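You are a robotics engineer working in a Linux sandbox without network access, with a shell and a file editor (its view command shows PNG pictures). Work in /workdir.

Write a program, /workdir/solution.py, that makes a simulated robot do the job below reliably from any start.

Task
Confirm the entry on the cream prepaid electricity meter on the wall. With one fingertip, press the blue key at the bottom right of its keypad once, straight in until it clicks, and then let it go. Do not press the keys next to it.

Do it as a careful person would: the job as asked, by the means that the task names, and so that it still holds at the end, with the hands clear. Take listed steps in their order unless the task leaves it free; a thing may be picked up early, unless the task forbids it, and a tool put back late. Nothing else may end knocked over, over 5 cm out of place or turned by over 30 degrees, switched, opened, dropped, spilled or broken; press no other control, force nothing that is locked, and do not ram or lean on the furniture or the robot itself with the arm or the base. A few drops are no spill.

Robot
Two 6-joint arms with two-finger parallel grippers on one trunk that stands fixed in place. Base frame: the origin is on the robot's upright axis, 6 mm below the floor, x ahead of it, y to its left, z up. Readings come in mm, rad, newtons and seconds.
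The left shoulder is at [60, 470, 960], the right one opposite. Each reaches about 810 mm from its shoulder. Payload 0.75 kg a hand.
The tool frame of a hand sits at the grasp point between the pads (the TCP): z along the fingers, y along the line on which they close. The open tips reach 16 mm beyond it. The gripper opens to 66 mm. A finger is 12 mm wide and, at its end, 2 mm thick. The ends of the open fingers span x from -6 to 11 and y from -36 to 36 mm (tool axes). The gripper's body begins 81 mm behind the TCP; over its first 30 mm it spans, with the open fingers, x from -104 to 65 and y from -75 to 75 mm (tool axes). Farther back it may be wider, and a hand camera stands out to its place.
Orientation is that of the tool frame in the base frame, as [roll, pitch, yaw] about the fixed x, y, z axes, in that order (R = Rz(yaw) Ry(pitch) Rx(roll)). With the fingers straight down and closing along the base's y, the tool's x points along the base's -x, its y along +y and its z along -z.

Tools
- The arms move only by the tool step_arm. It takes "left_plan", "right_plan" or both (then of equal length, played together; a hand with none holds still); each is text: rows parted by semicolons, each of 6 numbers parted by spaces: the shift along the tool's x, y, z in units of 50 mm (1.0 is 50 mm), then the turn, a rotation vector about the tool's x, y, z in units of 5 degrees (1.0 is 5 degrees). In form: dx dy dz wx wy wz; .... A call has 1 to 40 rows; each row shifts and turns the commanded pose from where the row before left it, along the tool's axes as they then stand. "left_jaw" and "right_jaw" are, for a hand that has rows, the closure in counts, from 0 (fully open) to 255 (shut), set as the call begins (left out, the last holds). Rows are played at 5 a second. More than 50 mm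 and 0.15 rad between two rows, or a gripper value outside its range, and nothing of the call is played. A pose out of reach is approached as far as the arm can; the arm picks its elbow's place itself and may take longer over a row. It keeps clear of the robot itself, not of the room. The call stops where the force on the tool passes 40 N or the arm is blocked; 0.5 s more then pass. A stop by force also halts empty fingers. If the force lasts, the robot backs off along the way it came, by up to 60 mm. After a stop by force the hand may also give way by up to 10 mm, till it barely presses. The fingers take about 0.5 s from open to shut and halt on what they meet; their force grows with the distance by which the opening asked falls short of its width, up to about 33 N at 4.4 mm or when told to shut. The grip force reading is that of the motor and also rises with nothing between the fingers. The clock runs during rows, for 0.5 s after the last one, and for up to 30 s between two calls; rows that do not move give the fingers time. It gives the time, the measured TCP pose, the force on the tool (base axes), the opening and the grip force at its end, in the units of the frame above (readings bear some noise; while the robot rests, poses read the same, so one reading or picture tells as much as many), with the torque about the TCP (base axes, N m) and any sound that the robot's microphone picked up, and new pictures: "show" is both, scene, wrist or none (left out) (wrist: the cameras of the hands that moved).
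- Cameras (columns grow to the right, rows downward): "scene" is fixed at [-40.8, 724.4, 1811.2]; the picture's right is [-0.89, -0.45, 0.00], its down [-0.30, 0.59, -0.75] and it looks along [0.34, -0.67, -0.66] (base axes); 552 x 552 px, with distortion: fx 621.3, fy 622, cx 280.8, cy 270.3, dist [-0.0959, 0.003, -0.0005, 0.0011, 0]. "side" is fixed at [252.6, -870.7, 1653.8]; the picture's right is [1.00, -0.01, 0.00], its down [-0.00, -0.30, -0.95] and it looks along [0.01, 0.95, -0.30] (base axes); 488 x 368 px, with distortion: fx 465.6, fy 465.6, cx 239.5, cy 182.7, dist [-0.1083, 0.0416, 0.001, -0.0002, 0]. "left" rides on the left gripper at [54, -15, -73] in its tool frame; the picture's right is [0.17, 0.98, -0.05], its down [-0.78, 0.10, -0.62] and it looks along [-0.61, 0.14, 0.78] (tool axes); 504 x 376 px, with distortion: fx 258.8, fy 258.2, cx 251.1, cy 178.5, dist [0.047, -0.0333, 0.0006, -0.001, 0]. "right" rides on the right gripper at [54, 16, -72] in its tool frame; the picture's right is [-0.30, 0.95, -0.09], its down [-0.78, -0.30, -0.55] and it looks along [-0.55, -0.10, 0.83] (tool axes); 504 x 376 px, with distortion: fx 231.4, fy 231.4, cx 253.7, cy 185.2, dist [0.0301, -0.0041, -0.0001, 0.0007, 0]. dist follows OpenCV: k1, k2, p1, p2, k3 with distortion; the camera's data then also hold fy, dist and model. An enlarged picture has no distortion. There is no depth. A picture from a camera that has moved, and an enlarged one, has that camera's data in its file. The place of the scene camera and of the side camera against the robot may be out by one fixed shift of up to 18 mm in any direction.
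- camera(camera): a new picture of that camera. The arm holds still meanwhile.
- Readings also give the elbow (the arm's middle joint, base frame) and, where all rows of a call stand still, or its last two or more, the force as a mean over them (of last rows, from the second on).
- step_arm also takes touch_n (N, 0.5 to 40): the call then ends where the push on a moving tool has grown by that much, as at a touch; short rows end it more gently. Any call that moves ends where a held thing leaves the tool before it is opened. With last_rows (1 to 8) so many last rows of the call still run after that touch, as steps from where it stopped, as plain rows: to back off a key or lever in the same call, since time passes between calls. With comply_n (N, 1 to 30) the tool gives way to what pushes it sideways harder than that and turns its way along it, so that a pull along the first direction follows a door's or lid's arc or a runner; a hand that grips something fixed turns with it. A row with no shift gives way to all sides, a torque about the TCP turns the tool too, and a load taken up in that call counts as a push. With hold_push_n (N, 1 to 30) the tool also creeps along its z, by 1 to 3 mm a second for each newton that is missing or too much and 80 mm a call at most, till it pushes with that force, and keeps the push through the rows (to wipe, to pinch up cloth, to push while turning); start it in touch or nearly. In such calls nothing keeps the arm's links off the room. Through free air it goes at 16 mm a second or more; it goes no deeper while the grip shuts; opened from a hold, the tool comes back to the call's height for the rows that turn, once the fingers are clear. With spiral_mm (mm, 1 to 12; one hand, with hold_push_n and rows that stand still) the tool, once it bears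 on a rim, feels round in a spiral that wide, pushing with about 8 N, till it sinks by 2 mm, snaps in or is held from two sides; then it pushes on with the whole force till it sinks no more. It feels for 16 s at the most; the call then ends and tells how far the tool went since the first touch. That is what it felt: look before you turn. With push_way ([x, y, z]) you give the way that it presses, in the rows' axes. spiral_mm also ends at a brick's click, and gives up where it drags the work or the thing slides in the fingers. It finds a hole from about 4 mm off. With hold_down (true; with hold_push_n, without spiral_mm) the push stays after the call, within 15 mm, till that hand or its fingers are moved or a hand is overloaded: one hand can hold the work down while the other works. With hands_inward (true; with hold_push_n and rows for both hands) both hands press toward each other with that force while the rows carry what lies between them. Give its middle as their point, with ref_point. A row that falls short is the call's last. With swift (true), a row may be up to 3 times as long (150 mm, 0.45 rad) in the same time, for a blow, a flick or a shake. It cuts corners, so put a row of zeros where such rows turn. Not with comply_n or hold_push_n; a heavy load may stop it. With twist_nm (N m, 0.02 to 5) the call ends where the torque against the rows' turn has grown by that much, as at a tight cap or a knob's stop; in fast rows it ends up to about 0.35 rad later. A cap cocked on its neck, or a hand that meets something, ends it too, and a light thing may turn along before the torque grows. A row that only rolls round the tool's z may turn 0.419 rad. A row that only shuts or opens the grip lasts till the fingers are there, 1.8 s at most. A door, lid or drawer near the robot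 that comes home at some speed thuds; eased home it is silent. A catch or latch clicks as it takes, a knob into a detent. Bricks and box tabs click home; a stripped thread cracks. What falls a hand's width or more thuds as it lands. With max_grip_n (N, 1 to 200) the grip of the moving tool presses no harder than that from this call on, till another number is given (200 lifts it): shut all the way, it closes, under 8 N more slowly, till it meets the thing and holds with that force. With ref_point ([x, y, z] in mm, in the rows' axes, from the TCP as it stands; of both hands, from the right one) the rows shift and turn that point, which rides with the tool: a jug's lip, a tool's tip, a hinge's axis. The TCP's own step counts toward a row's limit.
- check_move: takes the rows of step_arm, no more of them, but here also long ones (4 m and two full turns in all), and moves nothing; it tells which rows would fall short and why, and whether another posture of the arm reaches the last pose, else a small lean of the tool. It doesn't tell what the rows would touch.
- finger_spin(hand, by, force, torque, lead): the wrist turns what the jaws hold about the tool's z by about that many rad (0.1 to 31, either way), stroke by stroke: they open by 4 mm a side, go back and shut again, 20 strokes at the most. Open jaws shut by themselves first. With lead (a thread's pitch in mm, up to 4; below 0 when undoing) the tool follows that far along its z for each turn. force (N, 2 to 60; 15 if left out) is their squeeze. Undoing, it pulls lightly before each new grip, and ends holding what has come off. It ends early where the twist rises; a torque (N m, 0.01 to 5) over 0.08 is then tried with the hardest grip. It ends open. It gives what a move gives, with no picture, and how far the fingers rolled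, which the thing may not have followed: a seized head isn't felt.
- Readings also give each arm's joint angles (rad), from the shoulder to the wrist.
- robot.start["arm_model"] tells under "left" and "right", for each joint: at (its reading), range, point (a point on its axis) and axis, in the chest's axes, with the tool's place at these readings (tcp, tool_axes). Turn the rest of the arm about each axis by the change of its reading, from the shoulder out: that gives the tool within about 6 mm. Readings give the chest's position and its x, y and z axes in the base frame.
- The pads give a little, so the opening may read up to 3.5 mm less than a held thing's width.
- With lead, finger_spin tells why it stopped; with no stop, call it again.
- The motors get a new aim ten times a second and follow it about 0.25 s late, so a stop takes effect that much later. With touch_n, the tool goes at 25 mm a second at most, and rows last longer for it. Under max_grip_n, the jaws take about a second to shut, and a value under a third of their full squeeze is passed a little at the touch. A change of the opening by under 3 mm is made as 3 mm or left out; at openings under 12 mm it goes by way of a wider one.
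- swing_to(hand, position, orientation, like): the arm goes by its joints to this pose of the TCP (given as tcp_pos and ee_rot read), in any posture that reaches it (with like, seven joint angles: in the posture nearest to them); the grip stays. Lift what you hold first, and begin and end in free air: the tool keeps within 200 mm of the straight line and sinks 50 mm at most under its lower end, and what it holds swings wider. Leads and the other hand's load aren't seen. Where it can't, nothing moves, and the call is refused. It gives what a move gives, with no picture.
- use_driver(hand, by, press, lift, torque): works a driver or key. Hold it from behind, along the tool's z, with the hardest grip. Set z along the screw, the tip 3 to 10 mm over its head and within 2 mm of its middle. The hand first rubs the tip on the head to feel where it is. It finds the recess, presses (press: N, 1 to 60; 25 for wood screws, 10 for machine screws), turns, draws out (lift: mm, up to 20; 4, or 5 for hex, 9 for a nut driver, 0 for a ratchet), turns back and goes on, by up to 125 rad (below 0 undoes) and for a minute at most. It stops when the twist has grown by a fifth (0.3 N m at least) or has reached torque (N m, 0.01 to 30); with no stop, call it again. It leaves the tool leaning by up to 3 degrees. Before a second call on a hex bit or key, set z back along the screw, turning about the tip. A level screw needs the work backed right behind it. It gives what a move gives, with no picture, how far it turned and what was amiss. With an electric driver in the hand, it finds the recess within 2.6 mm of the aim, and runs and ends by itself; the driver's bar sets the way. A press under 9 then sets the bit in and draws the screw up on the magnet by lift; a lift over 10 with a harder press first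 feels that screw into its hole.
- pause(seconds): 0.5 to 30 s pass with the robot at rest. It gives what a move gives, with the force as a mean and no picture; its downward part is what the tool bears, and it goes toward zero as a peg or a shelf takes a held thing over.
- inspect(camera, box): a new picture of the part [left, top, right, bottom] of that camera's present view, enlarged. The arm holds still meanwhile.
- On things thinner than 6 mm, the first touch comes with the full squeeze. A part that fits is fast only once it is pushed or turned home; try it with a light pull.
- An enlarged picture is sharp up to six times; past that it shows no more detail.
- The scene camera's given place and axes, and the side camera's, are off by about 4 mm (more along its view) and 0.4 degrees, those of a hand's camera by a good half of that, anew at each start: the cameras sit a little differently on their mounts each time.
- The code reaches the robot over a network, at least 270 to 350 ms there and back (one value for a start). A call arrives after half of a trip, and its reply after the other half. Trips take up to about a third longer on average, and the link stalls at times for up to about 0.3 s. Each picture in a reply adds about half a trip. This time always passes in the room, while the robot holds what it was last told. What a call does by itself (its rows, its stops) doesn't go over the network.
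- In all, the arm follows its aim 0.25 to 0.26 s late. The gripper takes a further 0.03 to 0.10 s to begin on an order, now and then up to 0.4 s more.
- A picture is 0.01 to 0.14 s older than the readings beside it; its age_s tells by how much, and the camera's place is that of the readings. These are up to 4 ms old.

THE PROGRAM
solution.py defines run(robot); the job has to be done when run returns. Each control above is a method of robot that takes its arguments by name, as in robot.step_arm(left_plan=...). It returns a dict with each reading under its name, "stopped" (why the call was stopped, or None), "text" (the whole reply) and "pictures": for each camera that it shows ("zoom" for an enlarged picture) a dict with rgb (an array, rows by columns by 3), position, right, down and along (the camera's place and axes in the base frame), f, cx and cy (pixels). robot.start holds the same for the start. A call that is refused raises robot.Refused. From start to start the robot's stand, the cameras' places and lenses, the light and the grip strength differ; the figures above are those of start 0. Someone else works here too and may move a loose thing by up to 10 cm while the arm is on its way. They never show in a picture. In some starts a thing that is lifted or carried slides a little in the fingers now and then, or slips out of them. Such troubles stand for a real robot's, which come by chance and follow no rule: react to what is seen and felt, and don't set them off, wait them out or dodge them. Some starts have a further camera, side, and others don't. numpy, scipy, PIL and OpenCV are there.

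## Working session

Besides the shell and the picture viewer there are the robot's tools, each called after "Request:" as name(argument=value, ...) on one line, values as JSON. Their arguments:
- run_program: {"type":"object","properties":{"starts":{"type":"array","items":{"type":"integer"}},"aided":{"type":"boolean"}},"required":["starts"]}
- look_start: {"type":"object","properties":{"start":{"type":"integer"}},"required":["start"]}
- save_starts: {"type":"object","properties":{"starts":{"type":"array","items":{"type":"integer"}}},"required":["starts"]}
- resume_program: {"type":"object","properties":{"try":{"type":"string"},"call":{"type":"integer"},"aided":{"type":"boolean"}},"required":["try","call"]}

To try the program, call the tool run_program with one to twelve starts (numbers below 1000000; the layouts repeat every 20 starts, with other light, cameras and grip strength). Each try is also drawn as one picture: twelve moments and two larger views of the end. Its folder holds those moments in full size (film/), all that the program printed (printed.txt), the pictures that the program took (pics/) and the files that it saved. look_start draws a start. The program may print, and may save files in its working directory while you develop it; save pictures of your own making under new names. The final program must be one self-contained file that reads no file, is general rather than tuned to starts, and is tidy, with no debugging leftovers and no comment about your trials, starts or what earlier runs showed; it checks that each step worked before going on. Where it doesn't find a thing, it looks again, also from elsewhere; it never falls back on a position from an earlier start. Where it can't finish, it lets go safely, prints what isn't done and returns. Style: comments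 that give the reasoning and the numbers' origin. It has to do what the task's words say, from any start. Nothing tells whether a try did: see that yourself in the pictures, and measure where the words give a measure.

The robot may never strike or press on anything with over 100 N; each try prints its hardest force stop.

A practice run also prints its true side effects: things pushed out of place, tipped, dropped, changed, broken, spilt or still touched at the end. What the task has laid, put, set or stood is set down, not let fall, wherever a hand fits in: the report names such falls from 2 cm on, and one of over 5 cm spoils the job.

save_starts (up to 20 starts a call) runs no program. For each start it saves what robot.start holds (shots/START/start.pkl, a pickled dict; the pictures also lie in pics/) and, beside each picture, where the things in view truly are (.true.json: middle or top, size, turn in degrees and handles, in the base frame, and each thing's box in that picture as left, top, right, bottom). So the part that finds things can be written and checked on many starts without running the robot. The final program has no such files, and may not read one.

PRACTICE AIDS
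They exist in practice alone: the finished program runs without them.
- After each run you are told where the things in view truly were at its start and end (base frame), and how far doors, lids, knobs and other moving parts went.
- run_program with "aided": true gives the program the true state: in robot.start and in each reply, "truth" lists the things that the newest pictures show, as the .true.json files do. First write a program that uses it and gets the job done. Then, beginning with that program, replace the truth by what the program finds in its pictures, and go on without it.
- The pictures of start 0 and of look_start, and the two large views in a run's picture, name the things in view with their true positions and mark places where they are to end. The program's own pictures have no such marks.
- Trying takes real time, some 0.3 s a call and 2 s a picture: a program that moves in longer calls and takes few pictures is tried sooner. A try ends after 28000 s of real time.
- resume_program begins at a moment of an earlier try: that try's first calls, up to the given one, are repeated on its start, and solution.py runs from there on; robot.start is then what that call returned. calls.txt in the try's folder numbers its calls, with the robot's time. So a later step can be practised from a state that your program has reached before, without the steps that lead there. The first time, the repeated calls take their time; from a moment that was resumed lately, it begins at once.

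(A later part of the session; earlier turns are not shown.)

Request:
run_program(starts=[0], aided=true)

```text
start 0: the program ran to its end; ended at 25 s after 9 calls; force stops 0; side effects: none; picture: runs/002_start0/film.png
truly, at the start (base frame, mm): meter key enter middle [454.0, 69.0, 1232.0], slid to -0.0 (shut 0.0, open 3.0); meter key 0 middle [452.0, 97.0, 1232.0], slid to -0.0 (shut 0.0, open 3.0); meter key 9 middle [454.0, 69.0, 1260.0], slid to -0.0 (shut 0.0, open 3.0); room light switch middle [555.0, -449.0, 1129.0], turned to 16.0 degrees (shut 0.0, open 16.0); store light switch middle [557.0, -479.0, 1129.0], turned to 16.0 degrees (shut 0.0, open 16.0); sink light switch middle [553.0, -419.0, 1129.0], turned to 16.0 degrees (shut 0.0, open 16.0); geyser switch middle [510.0, -264.0, 1126.0], turned to 0.0 degrees (shut 0.0, open 16.0); breaker board cover middle [466.0, -265.0, 1353.0], turned to 0.0 degrees (shut 0.0, open 110.0); geyser thermostat dial middle [497.0, -208.0, 1130.0], turned to 60.0 degrees (shut 0.0, open 180.0); rice dispenser knob middle [630.0, 464.0, 1126.0], turned to 0.0 degrees (shut 0.0, open 180.0); meter key back middle [450.0, 125.0, 1232.0], slid to -0.0 (shut 0.0, open 3.0); meter key 7 middle [450.0, 125.0, 1260.0], slid to -0.0 (shut 0.0, open 3.0); meter key 4 middle [450.0, 125.0, 1288.0], slid to -0.0 (shut 0.0, open 3.0); meter key 1 middle [450.0, 125.0, 1316.0], slid to -0.0 (shut 0.0, open 3.0); meter key 8 middle [452.0, 97.0, 1260.0], slid to -0.0 (shut 0.0, open 3.0); meter key 5 middle [452.0, 97.0, 1288.0], slid to -0.0 (shut 0.0, open 3.0)
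truly, at the end (base frame, mm): meter key enter middle [454.0, 69.0, 1232.0], slid to -0.0 (shut 0.0, open 3.0); meter key 0 middle [452.0, 97.0, 1232.0], slid to -0.0 (shut 0.0, open 3.0); meter key 9 middle [454.0, 69.0, 1260.0], slid to -0.0 (shut 0.0, open 3.0); meter supply lever middle [451.0, 27.0, 1256.0], turned to 50.0 degrees (shut 0.0, open 50.0); meter key back middle [450.0, 125.0, 1232.0], slid to -0.0 (shut 0.0, open 3.0); meter key 8 middle [452.0, 97.0, 1260.0], slid to -0.0 (shut 0.0, open 3.0); meter key 7 middle [450.0, 125.0, 1260.0], slid to -0.0 (shut 0.0, open 3.0); meter key 6 middle [454.0, 69.0, 1288.0], slid to -0.0 (shut 0.0, open 3.0); meter key 5 middle [452.0, 97.0, 1288.0], slid to -0.0 (shut 0.0, open 3.0); meter key 4 middle [450.0, 125.0, 1288.0], slid to -0.0 (shut 0.0, open 3.0); meter key 3 middle [454.0, 69.0, 1316.0], slid to -0.0 (shut 0.0, open 3.0); meter key 2 middle [452.0, 97.0, 1316.0], slid to -0.0 (shut 0.0, open 3.0); meter key 1 middle [450.0, 125.0, 1316.0], slid to -0.0 (shut 0.0, open 3.0); room light switch middle [555.0, -449.0, 1129.0], turned to 16.0 degrees (shut 0.0, open 16.0); store light switch middle [557.0, -479.0, 1129.0], turned to 16.0 degrees (shut 0.0, open 16.0); sink light switch middle [553.0, -419.0, 1129.0], turned to 16.0 degrees (shut 0.0, open 16.0)
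truly, parts that move: meter key enter slides from 0 (shut) to 3 (open) mm: -0 at the start, -0 to -0 on the way, -0 at the end; meter key 0 slides from 0 (shut) to 3 (open) mm: -0 at the start, -0 to -0 on the way, -0 at the end; meter key 9 slides from 0 (shut) to 3 (open) mm: -0 at the start, -0 to -0 on the way, -0 at the end; room light switch turns from 0 (shut) to 16 (open) degrees: 16 at the start, 16 to 16 on the way, 16 at the end; store light switch turns from 0 (shut) to 16 (open) degrees: 16 at the start, 16 to 16 on the way, 16 at the end; sink light switch turns from 0 (shut) to 16 (open) degrees: 16 at the start, 16 to 16 on the way, 16 at the end; geyser switch turns from 0 (shut) to 16 (open) degrees: 0 at the start, 0 to 0 on the way, 0 at the end; breaker board cover turns from 0 (shut) to 110 (open) degrees: 0 at the start, 0 to 0 on the way, 0 at the end
orque: [0.06, -0.01, 0.02]
right_grip_width: 66.0
right_grasp_force: 0.0
right_joint angles: [0.0, -0.335, 0.0, 1.588, 0.0, 1.901, -0.002]
right_elbow: [17.2, -470.0, 1263.0]
left joints allow a turn about the tool's z of: [3.142, -2.967]
chest position: [0.1, 0.2, 960.0]
chest axes: [[1.0, 0.0, 0.0], [0.0, 1.0, 0.0], [0.0, 0.0, 1.0]]
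dict_keys(['stopped', 'text', 'time_s', 'left_tcp_pos', 'left_ee_rot', 'left_contact_force', 'left_mean force', 'left_ft_torque', 'left_grip_width', 'left_grasp_force', 'left_joint angles', 'left_elbow', 'right_tcp_pos', 'right_ee_rot', 'right_contact_force', 'right_mean force', 'right_ft_torque', 'right_grip_width', 'right_grasp_force', 'right_joint angles', 'right_elbow', "left joints allow a turn about the tool's z of", 'chest position', 'chest axes', 'truth', 'pictures'])
cmd [ 280.  120. 1260.] err [-1.2  0.5 -4. ] [ 0.72 -0.1  -0.13]
cmd [ 349.1   88.9 1232. ] err [-2.2 -1.3 -4.2] [ 1.02 -0.06 -0.56]
1.52 times; it has an f, cx and cy of its own {'position': array([ 274.7,   69. , 1172.5]), 'right': array([-0.1213,  0.9812, -0.1503]), 'down': array([-0.6254,  0.0421,  0.7792]), 'along': array([0.7709, 0.1885, 0.6085]), 'f': 392.5, 'cx': 245.8, 'cy': 238.0, 'age_s': 0.048} (376, 504, 3)
cmd [ 389.    92.1 1232. ] err [-2.9 -0.2 -4.4] [ 0.67 -0.05 -0.05]
cmd [ 393.9   30.3 1232. ] err [ 0.4 -0.8 -3.4] [ 0.92 -0.44 -0.28]
cmd [ 391.2   64.2 1232. ] err [  0.6 -11.6 -20.2] [2.35 0.47 0.12]
cmd [ 391.2   64.2 1198. ] err [  0.3  -9.8 -11.5] [11.75  1.14  0.13]
time_s: 19.4
left_tcp_pos: [391.5, 54.4, 1186.5]
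left_ee_rot: [-1.574, 0.206, -1.489]
left_contact_force: [3.6, -18.6, 2.6]
left_ft_torque: [0.05, 0.01, 0.2]
left_grip_width: 66.0
left_grasp_force: 0.1
left_joint angles: [1.274, 0.332, 0.0, 1.363, -1.595, 1.356, 3.061]
left_elbow: [105.1, 323.2, 1223.8]
left hand out of reach, approached as far as the arm can: row 15 (row 15: joint 6 at its end (1 is at the shoulder); short by 2.0 mm and 0.07 rad)
right_tcp_pos: [300.2, -469.4, 1157.2]
right_ee_rot: [-3.141, -0.009, -3.14]
right_contact_force: [-1.5, -0.8, -0.4]
right_ft_torque: [0.06, -0.01, 0.07]
right_grip_width: 66.0
right_grasp_force: 0.1
right_joint angles: [0.003, -0.335, 0.0, 1.588, 0.0, 1.901, 0.0]
right_elbow: [17.2, -470.0, 1263.0]
left joints allow a turn about the tool's z of: [6.109, 0.0]
chest position: [0.1, 0.2, 960.0]
chest axes: [[1.0, 0.0, 0.0], [0.0, 1.0, 0.0], [0.0, 0.0, 1.0]]
cmd [ 291.5   56.2 1198. ] err [  2.5 -10.6 -13.2] [11.66  0.65  0.07]
```

```bash
cd /workdir; ls runs/002_start0 runs/002_start0/pics; cat runs/002_start0/calls.txt | cut -c1-400; head -30 runs/002_start0/printed.txt; python3 -c "
import pickle,numpy as np,cv2
L=pickle.load(open('runs/002_start0/log.pkl','rb'))
ims=[]
for r in L[1:]:
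    print([l for l in r['text'].split('\n') if not l.startswith(('right','chest'))])
    p=r['pictures'];ims.append((p.get('left') or p['zoom'])['rgb'])
cv2.imwrite('v.png',np.vstack([np.hstack(ims[i*3:i*3+3]) for i in range(3)])[...,::-1])
"
```

```text
runs/002_start0:
calls.txt
film
film.png
log.pkl
pics
printed.txt
solution.py

runs/002_start0/pics:
000_left.json
000_left.png
000_right.json
000_right.png
000_scene.json
000_scene.png
000_side.json
000_side.png
001_left.json
001_left.png
001_scene.json
001_scene.png
002_left.json
002_left.png
002_scene.json
002_scene.png
003_left.json
003_left.png
003_scene.json
003_scene.png
004_zoom.json
004_zoom.png
005_left.json
005_left.png
005_scene.json
005_scene.png
006_left.json
006_left.png
006_scene.json
006_scene.png
007_left.json
007_left.png
007_scene.json
007_scene.png
008_left.json
008_left.png
008_scene.json
008_scene.png
009_left.json
009_left.png
009_scene.json
009_scene.png
1 3.5 s step_arm
2 6.6 s step_arm
3 9.1 s step_arm
4 9.7 s inspect
5 11.4 s step_arm
6 13.5 s step_arm
7 15.4 s step_arm
8 19.4 s step_arm
9 24.1 s step_arm
cmd [ 300.  350. 1200.] err [ 1.9 -1.  -1.7] [0.55 0.49 0.1 ]
time_s: 3.5
left_tcp_pos: [301.9, 349.0, 1198.3]
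left_ee_rot: [3.054, 1.035, 2.613]
left_contact_force: [6.8, -3.8, 10.3]
left_mean force: [7.33, -2.52, 9.77]
left_ft_torque: [0.24, 0.37, 0.08]
left_grip_width: 66.0
left_grasp_force: 0.0
left_joint angles: [0.529, -0.846, 0.0, 2.089, -0.113, 0.867, 0.073]
left_elbow: [-100.2, 563.0, 1202.9]
right_tcp_pos: [300.2, -470.0, 1157.2]
right_ee_rot: [-3.141, -0.009, -3.14]
right_contact_force: [0.3, -1.3, 2.0]
right_mean force: [1.06, -0.73, 1.15]
right_ft_torque: [0.06, -0.01, 0.02]
right_grip_width: 66.0
right_grasp_force: 0.0
right_joint angles: [0.0, -0.335, 0.0, 1.588, 0.0, 1.901, -0.002]
right_elbow: [17.2, -470.0, 1263.0]
left joints allow a turn about the tool's z of: [3.142, -2.967]
chest position: [0.1, 0.2, 960.0]
chest axes: [[1.0, 0.0, 0.0], [0.0, 1.0, 0.0], [0.0, 0.0, 1.0]]
dict_keys(['stopped', 'text', 'time_s', 'left_tcp_pos', 'left_ee_rot', 'left_contact_force', 'left_mean force', 'left_ft_torque', 'left_grip_width', 'left_grasp_force', 'left_joint angles', 'left_elbow', 'right_tcp_pos', 'right_ee_rot', 'right_contact_force', 'right_mean force', 'right_ft_torque', 'right_grip_width', 'right_grasp_force', 'right_joint angles', 'right_elbow', "left joints allow a turn about the tool's z of", 'chest position', 'chest axes', 'truth', 'pictures'])
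cmd [ 280.  120. 1260.] err [-1.2  0.5 -4. ] [ 0.72 -0.1  -0.13]
cmd [ 349.1   88.9 1232. ] err [-2.2 -1.3 -4.2] [ 1.02 -0.06 -0.56]
1.52 times; it has an f, cx and cy of its own {'position': array([ 274.7,   69. , 1172.5]), 'right': array([-0.1213,  0.9812, -0.1503]), 'down': array([-0.6254,  0.0421,  0.7792]), 'along': array([0.7709, 0.1885, 0.6085]), 'f': 392.5, 'cx': 245.8, 'cy': 238.0, 'age_s': 0.048} (376, 504, 3)
cmd [ 389.    92.1 1232. ] err [-2.9 -0.2 -4.4] [ 0.67 -0.05 -0.05]
cmd [ 393.9   30.3 1232. ] err [ 0.4 -0.8 -3.4] [ 0.92 -0.44 -0.28]
cmd [ 391.2   64.2 1232. ] err [  0.6 -11.6 -20.2] [2.35 0.47 0.12]
['time_s: 3.5', 'left_tcp_pos: [301.9, 349.0, 1198.3]', 'left_ee_rot: [3.054, 1.035, 2.613]', 'left_contact_force: [6.8, -3.8, 10.3]', 'left_mean force: [7.33, -2.52, 9.77]', 'left_ft_torque: [0.24, 0.37, 0.08]', 'left_grip_width: 66.0', 'left_grasp_force: 0.0', 'left_joint angles: [0.529, -0.846, 0.0, 2.089, -0.113, 0.867, 0.073]', 'left_elbow: [-100.2, 563.0, 1202.9]', "left joints allow a turn about the tool's z of: [3.142, -2.967]"]
['time_s: 6.6', 'left_tcp_pos: [278.8, 120.5, 1256.0]', 'left_ee_rot: [3.025, 1.22, 2.843]', 'left_contact_force: [1.0, 14.2, -10.5]', 'left_mean force: [0.53, 12.35, -10.15]', 'left_ft_torque: [-0.13, 0.09, -0.4]', 'left_grip_width: 66.0', 'left_grasp_force: 0.1', 'left_joint angles: [1.464, -0.113, 0.0, 1.485, -1.166, 1.384, 1.239]', 'left_elbow: [63.0, 444.9, 1265.2]', "left joints allow a turn about the tool's z of: [4.189, -1.745]"]
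['time_s: 9.1', 'left_tcp_pos: [346.9, 87.6, 1227.8]', 'left_ee_rot: [1.433, 1.553, 1.503]', 'left_contact_force: [-3.9, 16.7, -6.3]', 'left_mean force: [-3.37, 15.7, -5.9]', 'left_ft_torque: [-0.02, 0.19, -0.34]', 'left_grip_width: 66.0', 'left_grasp_force: 0.1', 'left_joint angles: [1.353, 0.161, 0.0, 1.475, -1.581, 1.424, 1.618]', 'left_elbow: [83.1, 365.9, 1247.0]', "left joints allow a turn about the tool's z of: [4.538, -1.396]"]
['1.52 times; it has an f, cx and cy of its own']
['time_s: 11.4', 'left_tcp_pos: [386.1, 91.9, 1227.6]', 'left_ee_rot: [1.415, 1.559, 1.494]', 'left_contact_force: [-6.4, 15.7, -6.7]', 'left_mean force: [-6.36, 16.15, -6.08]', 'left_ft_torque: [-0.08, 0.12, 0.39]', 'left_grip_width: 66.0', 'left_grasp_force: 0.2', 'left_joint angles: [1.258, 0.187, 0.0, 1.438, -1.585, 1.337, 1.614]', 'left_elbow: [95.2, 361.0, 1244.0]', "left joints allow a turn about the tool's z of: [4.538, -1.396]"]
['time_s: 13.5', 'left_tcp_pos: [394.3, 29.5, 1228.6]', 'left_ee_rot: [1.046, 1.553, 1.121]', 'left_contact_force: [-4.9, 22.4, -8.9]', 'left_mean force: [-4.42, 20.13, -7.19]', 'left_ft_torque: [0.0, -0.16, -0.37]', 'left_grip_width: 66.0', 'left_grasp_force: 0.0', 'left_joint angles: [1.283, 0.417, 0.0, 1.1, -1.567, 1.36, 1.501]', 'left_elbow: [109.9, 301.0, 1210.0]', "left joints allow a turn about the tool's z of: [4.538, -1.571]"]
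['time_s: 15.4', 'left_tcp_pos: [391.8, 52.6, 1211.8]', 'left_ee_rot: [1.686, 1.529, 1.768]', 'left_contact_force: [4.8, -22.6, 3.9]', 'left_mean force: [5.27, -22.37, 4.13]', 'left_ft_torque: [-0.04, 0.16, 0.41]', 'left_grip_width: 0.0', 'left_grasp_force: 25.8', 'left_joint angles: [1.274, 0.33, 0.0, 1.278, -1.573, 1.356, 1.566]', 'left_elbow: [105.1, 323.2, 1223.8]', "left joints allow a turn about the tool's z of: [4.538, -1.396]"]
['time_s: 19.4', 'left_tcp_pos: [391.5, 54.4, 1186.5]', 'left_ee_rot: [-1.574, 0.206, -1.489]', 'left_contact_force: [3.6, -18.6, 2.6]', 'left_ft_torque: [0.05, 0.01, 0.2]', 'left_grip_width: 66.0', 'left_grasp_force: 0.1', 'left_joint angles: [1.274, 0.332, 0.0, 1.363, -1.595, 1.356, 3.061]', 'left_elbow: [105.1, 323.2, 1223.8]', 'left hand out of reach, approached as far as the arm can: row 15 (row 15: joint 6 at its end (1 is at the shoulder); short by 2.0 mm and 0.07 rad)', "left joints allow a turn about the tool's z of: [6.109, 0.0]"]
['time_s: 24.1', 'left_tcp_pos: [294.0, 45.6, 1184.8]', 'left_ee_rot: [1.546, 1.367, 1.627]', 'left_contact_force: [2.7, -17.8, -0.2]', 'left_mean force: [3.04, -18.27, 0.54]', 'left_ft_torque: [0.0, -0.05, -0.42]', 'left_grip_width: 66.0', 'left_grasp_force: 0.1', 'left_joint angles: [1.492, 0.298, 0.0, 1.422, -1.574, 1.573, 1.517]', 'left_elbow: [72.2, 324.9, 1228.8]', "left joints allow a turn about the tool's z of: [4.538, -1.396]"]
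```

View /workdir/v.png

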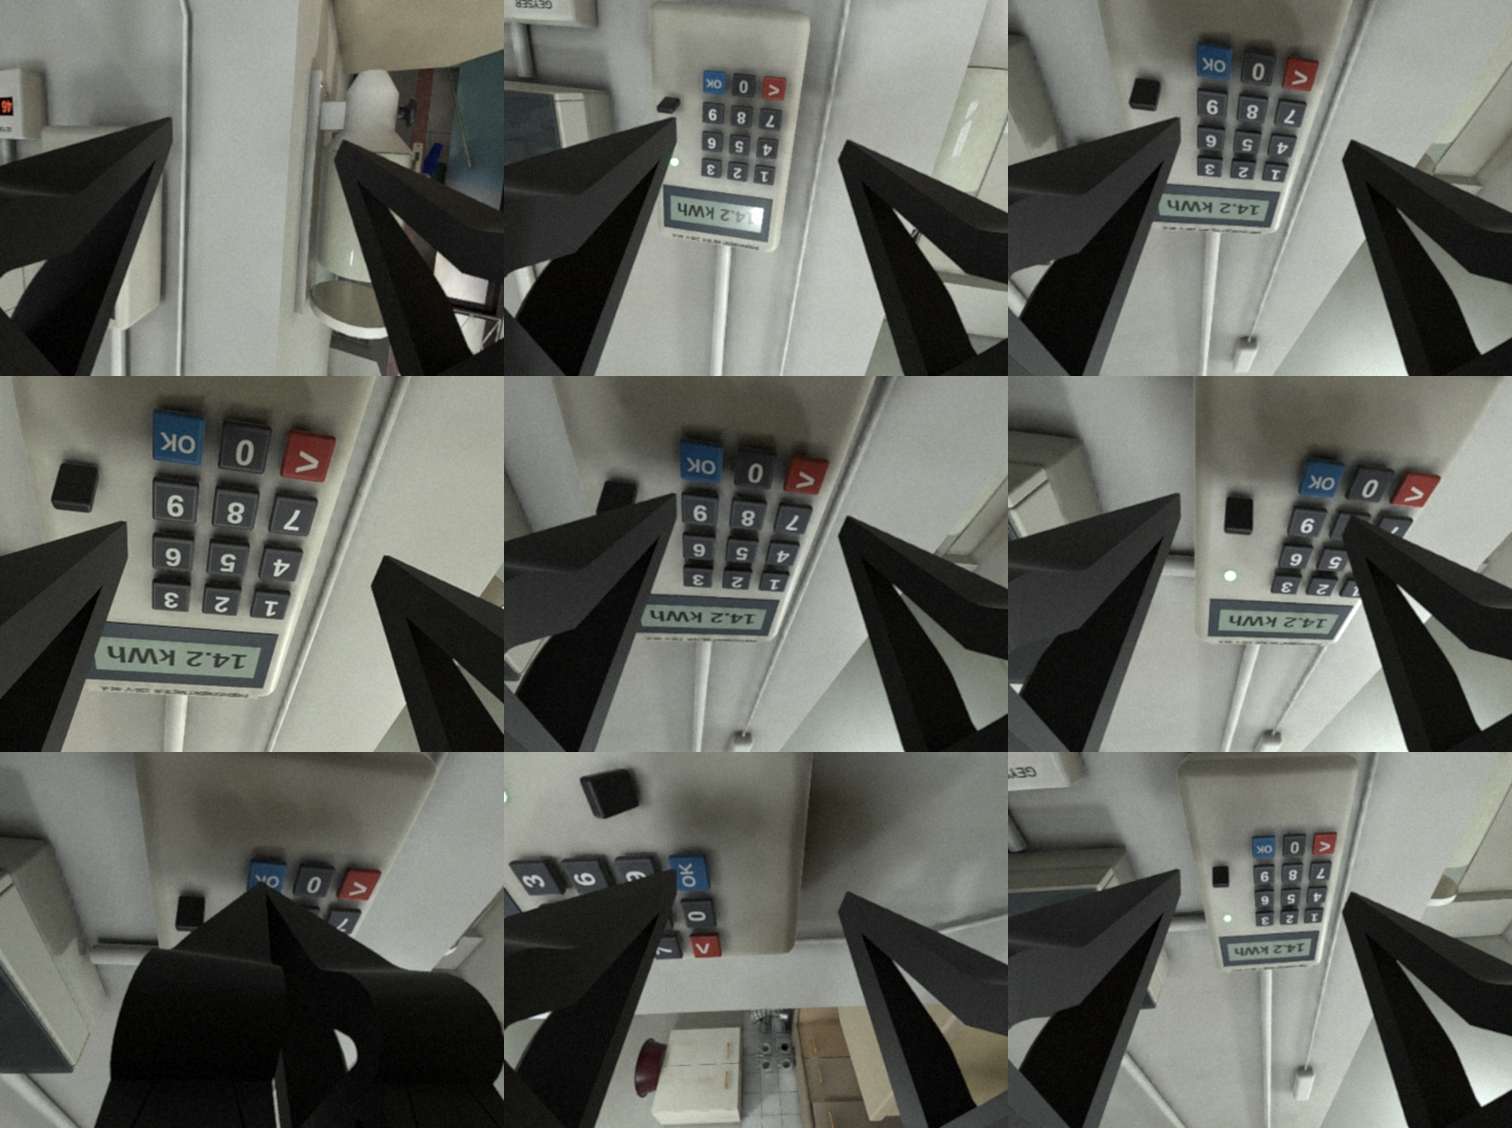

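View /workdir/runs/002_start0/film.png

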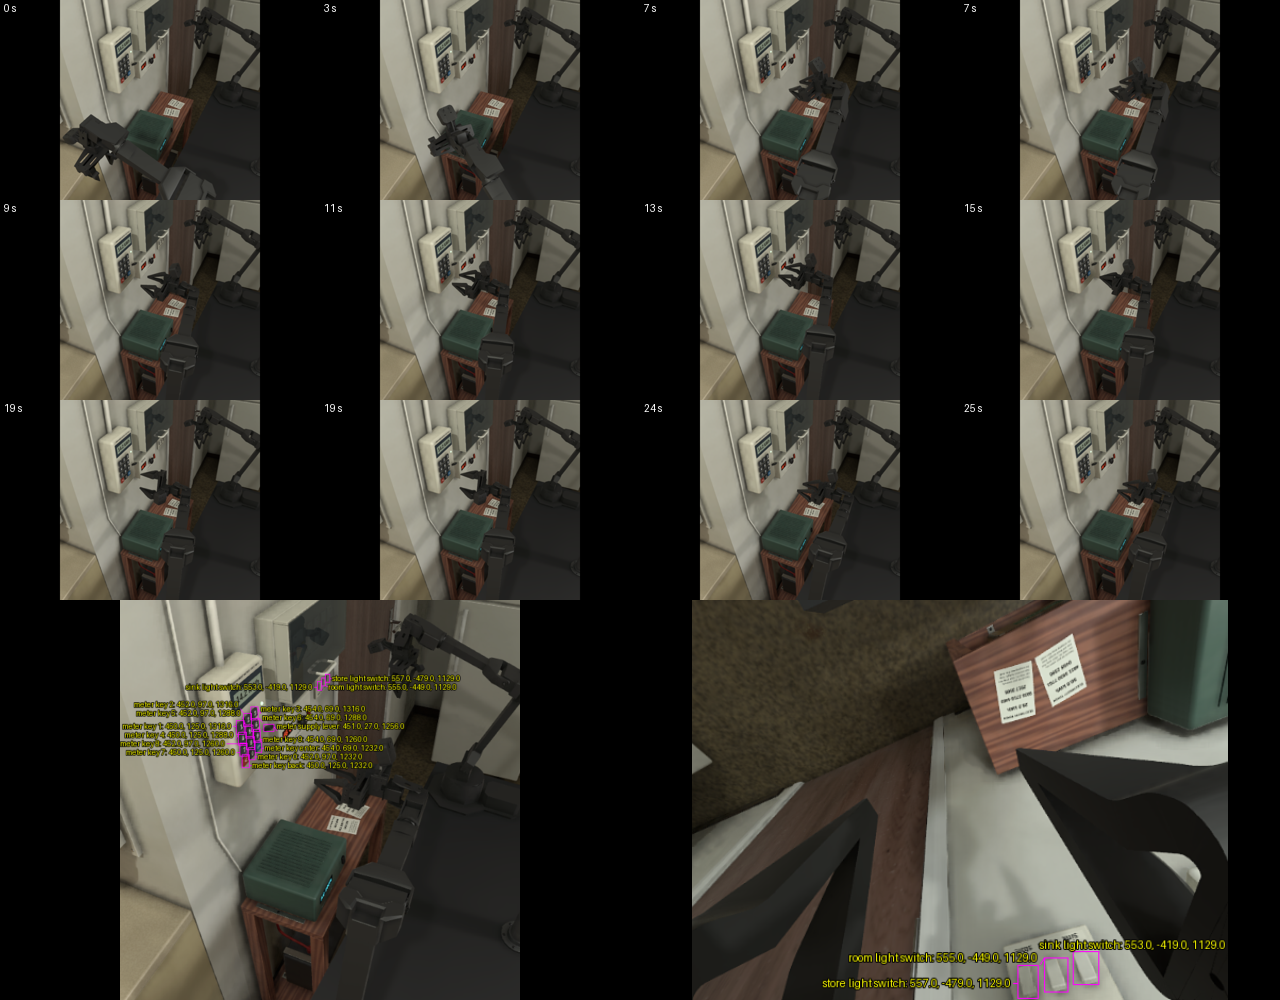

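```bash
cd /workdir; cat > chk.py <<'E'
import pickle,json,numpy as np
from scipy.spatial.transform import Rotation as Rot
np.set_printoptions(precision=2,suppress=True,linewidth=200)
for i in range(20):
    s=pickle.load(open(f'shots/{i}/start.pkl','rb'))
    T={}
    for c in s['pictures']:
        for o in json.load(open(f'shots/{i}/pics/000_{c}.true.json'))['things']: T[o['name']]=o
    e=np.array(T['meter key enter']['centre']);a=np.array(T['meter key enter']['axis']);a/=np.linalg.norm(a)
    M=np.array([a,np.cross([0,0,1],a),[0,0,1]])
    f=lambda n,k='centre': (M@(np.array(T[n][k]).ravel()-e)).round(0) if n in T else None
    print(i,f('meter key 1'),f('meter supply lever'),f('meter supply lever','handles'),f('breaker board cover','handles'),T['breaker board cover']['handles'])
    for h in('left','right'):
        p=s['pictures'][h];R=Rot.from_euler('xyz',s[h+'_ee_rot']).as_matrix()
        print('      ',h,R.T@(p['position']-s[h+'_tcp_pos']),R.T@p['along'],R.T@p['right'],p['f'],p['rgb'].shape,p.get('model'))
E
python3 chk.py
cat > kin.py <<'E'
import numpy as np, pickle
from scipy.spatial.transform import Rotation as Rot
np.set_printoptions(precision=2,suppress=True,linewidth=200)
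J=[0,1,3,4,5,6]
def pose(r,h): return np.array(r[h+'_tcp_pos']), Rot.from_euler('xyz',r[h+'_ee_rot']).as_matrix()
def rows(p0,R0,p1,R1,step=30,turn=0.1,still=2):
    w=Rot.from_matrix(R0.T@R1).as_rotvec()
    n=max(1,int(np.ceil(max(np.linalg.norm(p1-p0)/step,np.linalg.norm(w)/turn))))
    out=[];R=R0
    for i in range(n):
        out.append(np.r_[R.T@(p1-p0)/n/50,np.degrees(w/n)/5]);R=R@Rot.from_rotvec(w/n).as_matrix()
    out+=[np.zeros(6)]*still
    return '; '.join(' '.join(f'{v:.5f}' for v in r) for r in out)
class Kin:
    def __init__(s,start,h):
        m=start['arm_model'][h];c=np.array(start['chest position'])
        s.at=np.array(m['at'])[J];s.pt=np.array(m['point'])[J]+c;s.ax=np.array(m['axis'])[J]
        s.ax/=np.linalg.norm(s.ax,axis=1)[:,None]
        s.p=np.array(m['tcp'])+c;s.R=Rot.from_matrix(np.array(m['tool_axes']).T).as_matrix()
    def fk(s,q):
        p,R=s.p,s.R
        for i in range(5,-1,-1):
            Q=Rot.from_rotvec(s.ax[i]*(q[i]-s.at[i])).as_matrix();p=s.pt[i]+Q@(p-s.pt[i]);R=Q@R
        return p,R
    def jac(s,q):
        p,R=s.fk(q);o=[]
        for i in range(6):
            p2,R2=s.fk(q+np.eye(6)[i]*1e-5);o.append(np.r_[p2-p,Rot.from_matrix(R2@R.T).as_rotvec()]/1e-5)
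        return np.array(o).T
    def ik(s,p,R,q):
        q=np.array(q,float)
        for _ in range(12):
            p2,R2=s.fk(q);d=np.linalg.solve(s.jac(q),np.r_[p-p2,Rot.from_matrix(R@R2.T).as_rotvec()])
            q+=d*min(1,0.4/max(1e-9,abs(d).max()))
        return q
def Rz(d): return Rot.from_euler('z',d,degrees=True).as_matrix()
def Ry(d): return Rot.from_euler('y',d,degrees=True).as_matrix()
LEVEL=np.array([[0,0,-1.],[0,1,0],[1,0,0]]).T
E
cat kin.py - > solution.py <<'E'
def run(robot):
    log=[]
    T={o['name']:o for o in robot.start['truth']}
    k=np.array(T['meter key enter']['handles'][0]);a=np.array(T['meter key enter']['axis']);a/=np.linalg.norm(a)
    Rk=np.array([[0,0,-1],np.cross(a,[0,0,-1]),a]).T
    h='left' if k[1]>20 else 'right';sg=1 if h=='left' else -1
    K=Kin(robot.start,h)
    p,R=pose(robot.start,h)
    def go(p1,R1,step=30,**kw):
        nonlocal p,R
        r=robot.step_arm(**{h+'_plan':rows(p,R,p1,R1,step)},**kw)
        p,R=p1,R1
        pm,Rm=pose(r,h);q=np.array(r[h+'_joint angles'])[J];q=K.ik(pm,Rm,q);qc=K.ik(p,R,q)
        print('cmd',p1.round(1),'err',(pm-p1).round(1),'q',(q*1000).round(0),'lag',((qc-q)*1000).round(0),'F',np.round(r.get(h+'_mean force',0),1),r['stopped'])
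        log.append((h,p,R,r))
        return r
    go(np.array([270,sg*350,1200.]),Rz(-30*sg)@Ry(30)@LEVEL)
    go(np.array([280,sg*100,1260.]),Rz(-15*sg)@Ry(20)@LEVEL,show='wrist')
    c=k-80*a-Rk[:,1]*34
    go(c-30*a,Rk,show='wrist')
    go(c,Rk,show='wrist')
    for ax in (np.array([0,0,1.]),Rk[:,1],a):
        for d in (5,10,15,20,15,10,5,0,-5,-10,-15,-20,-15,-10,-5,0):
            go(c+ax*d,Rk,**({'show':'wrist'} if d%10==0 else {}))
    for i in range(3):
        r=robot.pause(seconds=5);print(r[h+'_tcp_pos'],r[h+'_contact_force'])
    pickle.dump((robot.start,log),open('log.pkl','wb'))
E
```

```text
0 [ 0. 56. 84.] None None [ -41. -334.   44.] [[440.0, -267.0, 1276.0]]
       left [ 54.85 -14.42 -73.23] [-0.61  0.14  0.78] [ 0.17  0.98 -0.05] 258.8 (376, 504, 3) radial
       right [ 53.12  15.6  -71.9 ] [-0.55 -0.1   0.83] [-0.3   0.95 -0.08] 231.4 (376, 504, 3) radial
1 None None None [ -40. -334.   44.] [[384.0, -331.0, 1269.0]]
       left [ 48.94  -7.48 -73.06] [-0.54  0.2   0.82] [0.36 0.93 0.02] 240.7 (376, 504, 3) radial
       right [ 51.73  11.23 -72.08] [-0.6  -0.23  0.77] [-0.26  0.96  0.08] 215.6 (376, 504, 3) radial
2 None None None [ -41. -334.   44.] [[460.0, -312.0, 1277.0]]
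       left [ 54.4  -15.67 -75.7 ] [-0.5   0.16  0.85] [ 0.19  0.98 -0.08] 241.9 (376, 504, 3) radial
       right [ 51.67  12.9  -71.06] [-0.61 -0.13  0.78] [-0.29  0.95 -0.07] 243.8 (376, 504, 3) radial
3 [-0. 56. 84.] None None [ -41. -334.   45.] [[404.0, -306.0, 1267.0]]
       left [ 45.55 -15.73 -70.85] [-0.63  0.18  0.76] [0.29 0.96 0.02] 235.3 (376, 504, 3) radial
       right [ 48.35   6.54 -72.95] [-0.52 -0.19  0.83] [-0.34  0.94 -0.  ] 219.3 (376, 504, 3) radial
4 None None None [ -39. -334.   44.] [[425.0, -355.0, 1275.0]]
       left [ 52.66 -10.8  -71.25] [-0.52  0.14  0.84] [0.34 0.94 0.05] 235.2 (376, 504, 3) radial
       right [ 49.79   8.   -74.67] [-0.53 -0.15  0.83] [-0.25  0.97  0.02] 234.8 (376, 504, 3) radial
5 None None None [ -41. -333.   44.] [[386.0, -356.0, 1277.0]]
       left [ 54.56  -7.65 -71.82] [-0.66  0.11  0.75] [0.22 0.97 0.06] 246.7 (376, 504, 3) radial
       right [ 46.68  13.75 -69.96] [-0.58 -0.12  0.81] [-0.18  0.98  0.02] 240.4 (376, 504, 3) radial
6 None None None [ -41. -334.   44.] [[426.0, -361.0, 1276.0]]
       left [ 49.06 -10.31 -71.28] [-0.5   0.15  0.85] [ 0.28  0.96 -0.  ] 243.7 (376, 504, 3) radial
       right [ 48.66  14.64 -72.31] [-0.55 -0.1   0.83] [-0.27  0.96 -0.05] 238.4 (376, 504, 3) radial
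7 None None None [ -38. -335.   44.] [[441.0, -335.0, 1267.0]]
       left [ 47.92 -17.96 -75.1 ] [-0.57  0.14  0.81] [0.3  0.95 0.05] 238.3 (376, 504, 3) radial
       right [ 53.29  10.33 -74.21] [-0.59 -0.21  0.78] [-0.33  0.94  0.01] 253.2 (376, 504, 3) radial
8 None None None [ -39. -334.   44.] [[506.0, -352.0, 1261.0]]
       left [ 50.61 -10.39 -69.23] [-0.6   0.22  0.77] [ 0.32  0.95 -0.01] 256.3 (376, 504, 3) radial
       right [ 47.37  12.21 -70.88] [-0.55 -0.18  0.82] [-0.28  0.96  0.02] 230.1 (376, 504, 3) radial
9 [ 0. 56. 84.] None None [ -39. -333.   44.] [[416.0, -287.0, 1267.0]]
       left [ 55.25  -7.4  -73.86] [-0.57  0.18  0.8 ] [0.35 0.94 0.03] 217.4 (376, 504, 3) radial
       right [ 53.34  12.47 -72.05] [-0.59 -0.12  0.8 ] [-0.24  0.97 -0.04] 228.0 (376, 504, 3) radial
10 None None None [ -40. -335.   45.] [[473.0, -319.0, 1269.0]]
       left [ 52.35 -10.93 -74.13] [-0.62  0.22  0.75] [0.34 0.94 0.  ] 247.8 (376, 504, 3) radial
       right [ 45.72  16.34 -70.86] [-0.53 -0.18  0.83] [-0.22  0.97  0.07] 247.9 (376, 504, 3) radial
11 [-0. 56. 84.] None None [ -40. -334.   44.] [[453.0, -256.0, 1266.0]]
       left [ 55.08  -8.18 -72.23] [-0.56  0.11  0.82] [0.26 0.97 0.04] 277.4 (376, 504, 3) radial
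       right [ 41.93  15.06 -68.78] [-0.56 -0.17  0.81] [-0.2   0.98  0.07] 260.1 (376, 504, 3) radial
12 None None None [ -42. -334.   44.] [[423.0, -304.0, 1270.0]]
       left [ 49.25 -12.19 -71.04] [-0.64  0.14  0.76] [0.23 0.97 0.02] 259.9 (376, 504, 3) radial
       right [ 48.34  18.61 -71.8 ] [-0.5  -0.16  0.85] [-0.35  0.94 -0.02] 273.0 (376, 504, 3) radial
13 [ 0. 56. 84.] None None [ -39. -334.   44.] [[404.0, -269.0, 1271.0]]
       left [ 55.95 -11.09 -73.23] [-0.56  0.18  0.81] [ 0.21  0.97 -0.06] 258.5 (376, 504, 3) radial
       right [ 46.11  13.72 -70.04] [-0.58 -0.19  0.79] [-0.21  0.97  0.08] 251.3 (376, 504, 3) radial
14 None None None [ -39. -334.   44.] [[512.0, -337.0, 1275.0]]
       left [ 53.33 -17.34 -73.23] [-0.57  0.13  0.81] [0.23 0.97 0.01] 257.6 (376, 504, 3) radial
       right [ 48.33   8.46 -70.98] [-0.62 -0.22  0.76] [-0.23  0.97  0.09] 236.4 (376, 504, 3) radial
15 None [ -6. -42.  24.] [-12. -42.  27.] [ -38. -334.   44.] [[415.0, -381.0, 1262.0]]
       left [ 45.69 -15.83 -70.06] [-0.49  0.19  0.85] [ 0.35  0.94 -0.01] 224.4 (376, 504, 3) radial
       right [ 45.03   8.34 -71.22] [-0.62 -0.19  0.77] [-0.28  0.96  0.02] 254.1 (376, 504, 3) radial
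16 None [ -5. -42.  25.] [-12. -42.  28.] [ -38. -334.   44.] [[405.0, -358.0, 1265.0]]
       left [ 55.38  -9.71 -74.6 ] [-0.55  0.12  0.83] [0.29 0.96 0.05] 236.1 (376, 504, 3) radial
       right [ 52.31  16.57 -70.96] [-0.61 -0.15  0.78] [-0.17  0.98  0.06] 220.9 (376, 504, 3) radial
17 None None None [ -41. -334.   44.] [[440.0, -355.0, 1276.0]]
       left [ 52.54  -8.01 -69.44] [-0.54  0.15  0.83] [0.3  0.96 0.02] 212.2 (376, 504, 3) radial
       right [ 50.38   9.24 -73.83] [-0.53 -0.14  0.84] [-0.22  0.97  0.02] 243.1 (376, 504, 3) radial
18 None None None [ -38. -335.   44.] [[424.0, -333.0, 1276.0]]
       left [ 45.9  -16.81 -72.31] [-0.54  0.14  0.83] [0.34 0.94 0.06] 264.3 (376, 504, 3) radial
       right [ 49.27   7.21 -72.77] [-0.55 -0.12  0.82] [-0.31  0.95 -0.06] 228.1 (376, 504, 3) radial
19 None [ -6. -42.  25.] [-12. -43.  28.] [ -38. -335.   44.] [[413.0, -359.0, 1274.0]]
       left [ 50.92  -7.56 -74.26] [-0.54  0.09  0.84] [0.24 0.97 0.05] 242.6 (376, 504, 3) radial
       right [ 44.33  14.08 -72.08] [-0.63 -0.11  0.77] [-0.27  0.96 -0.08] 236.7 (376, 504, 3) radial
```

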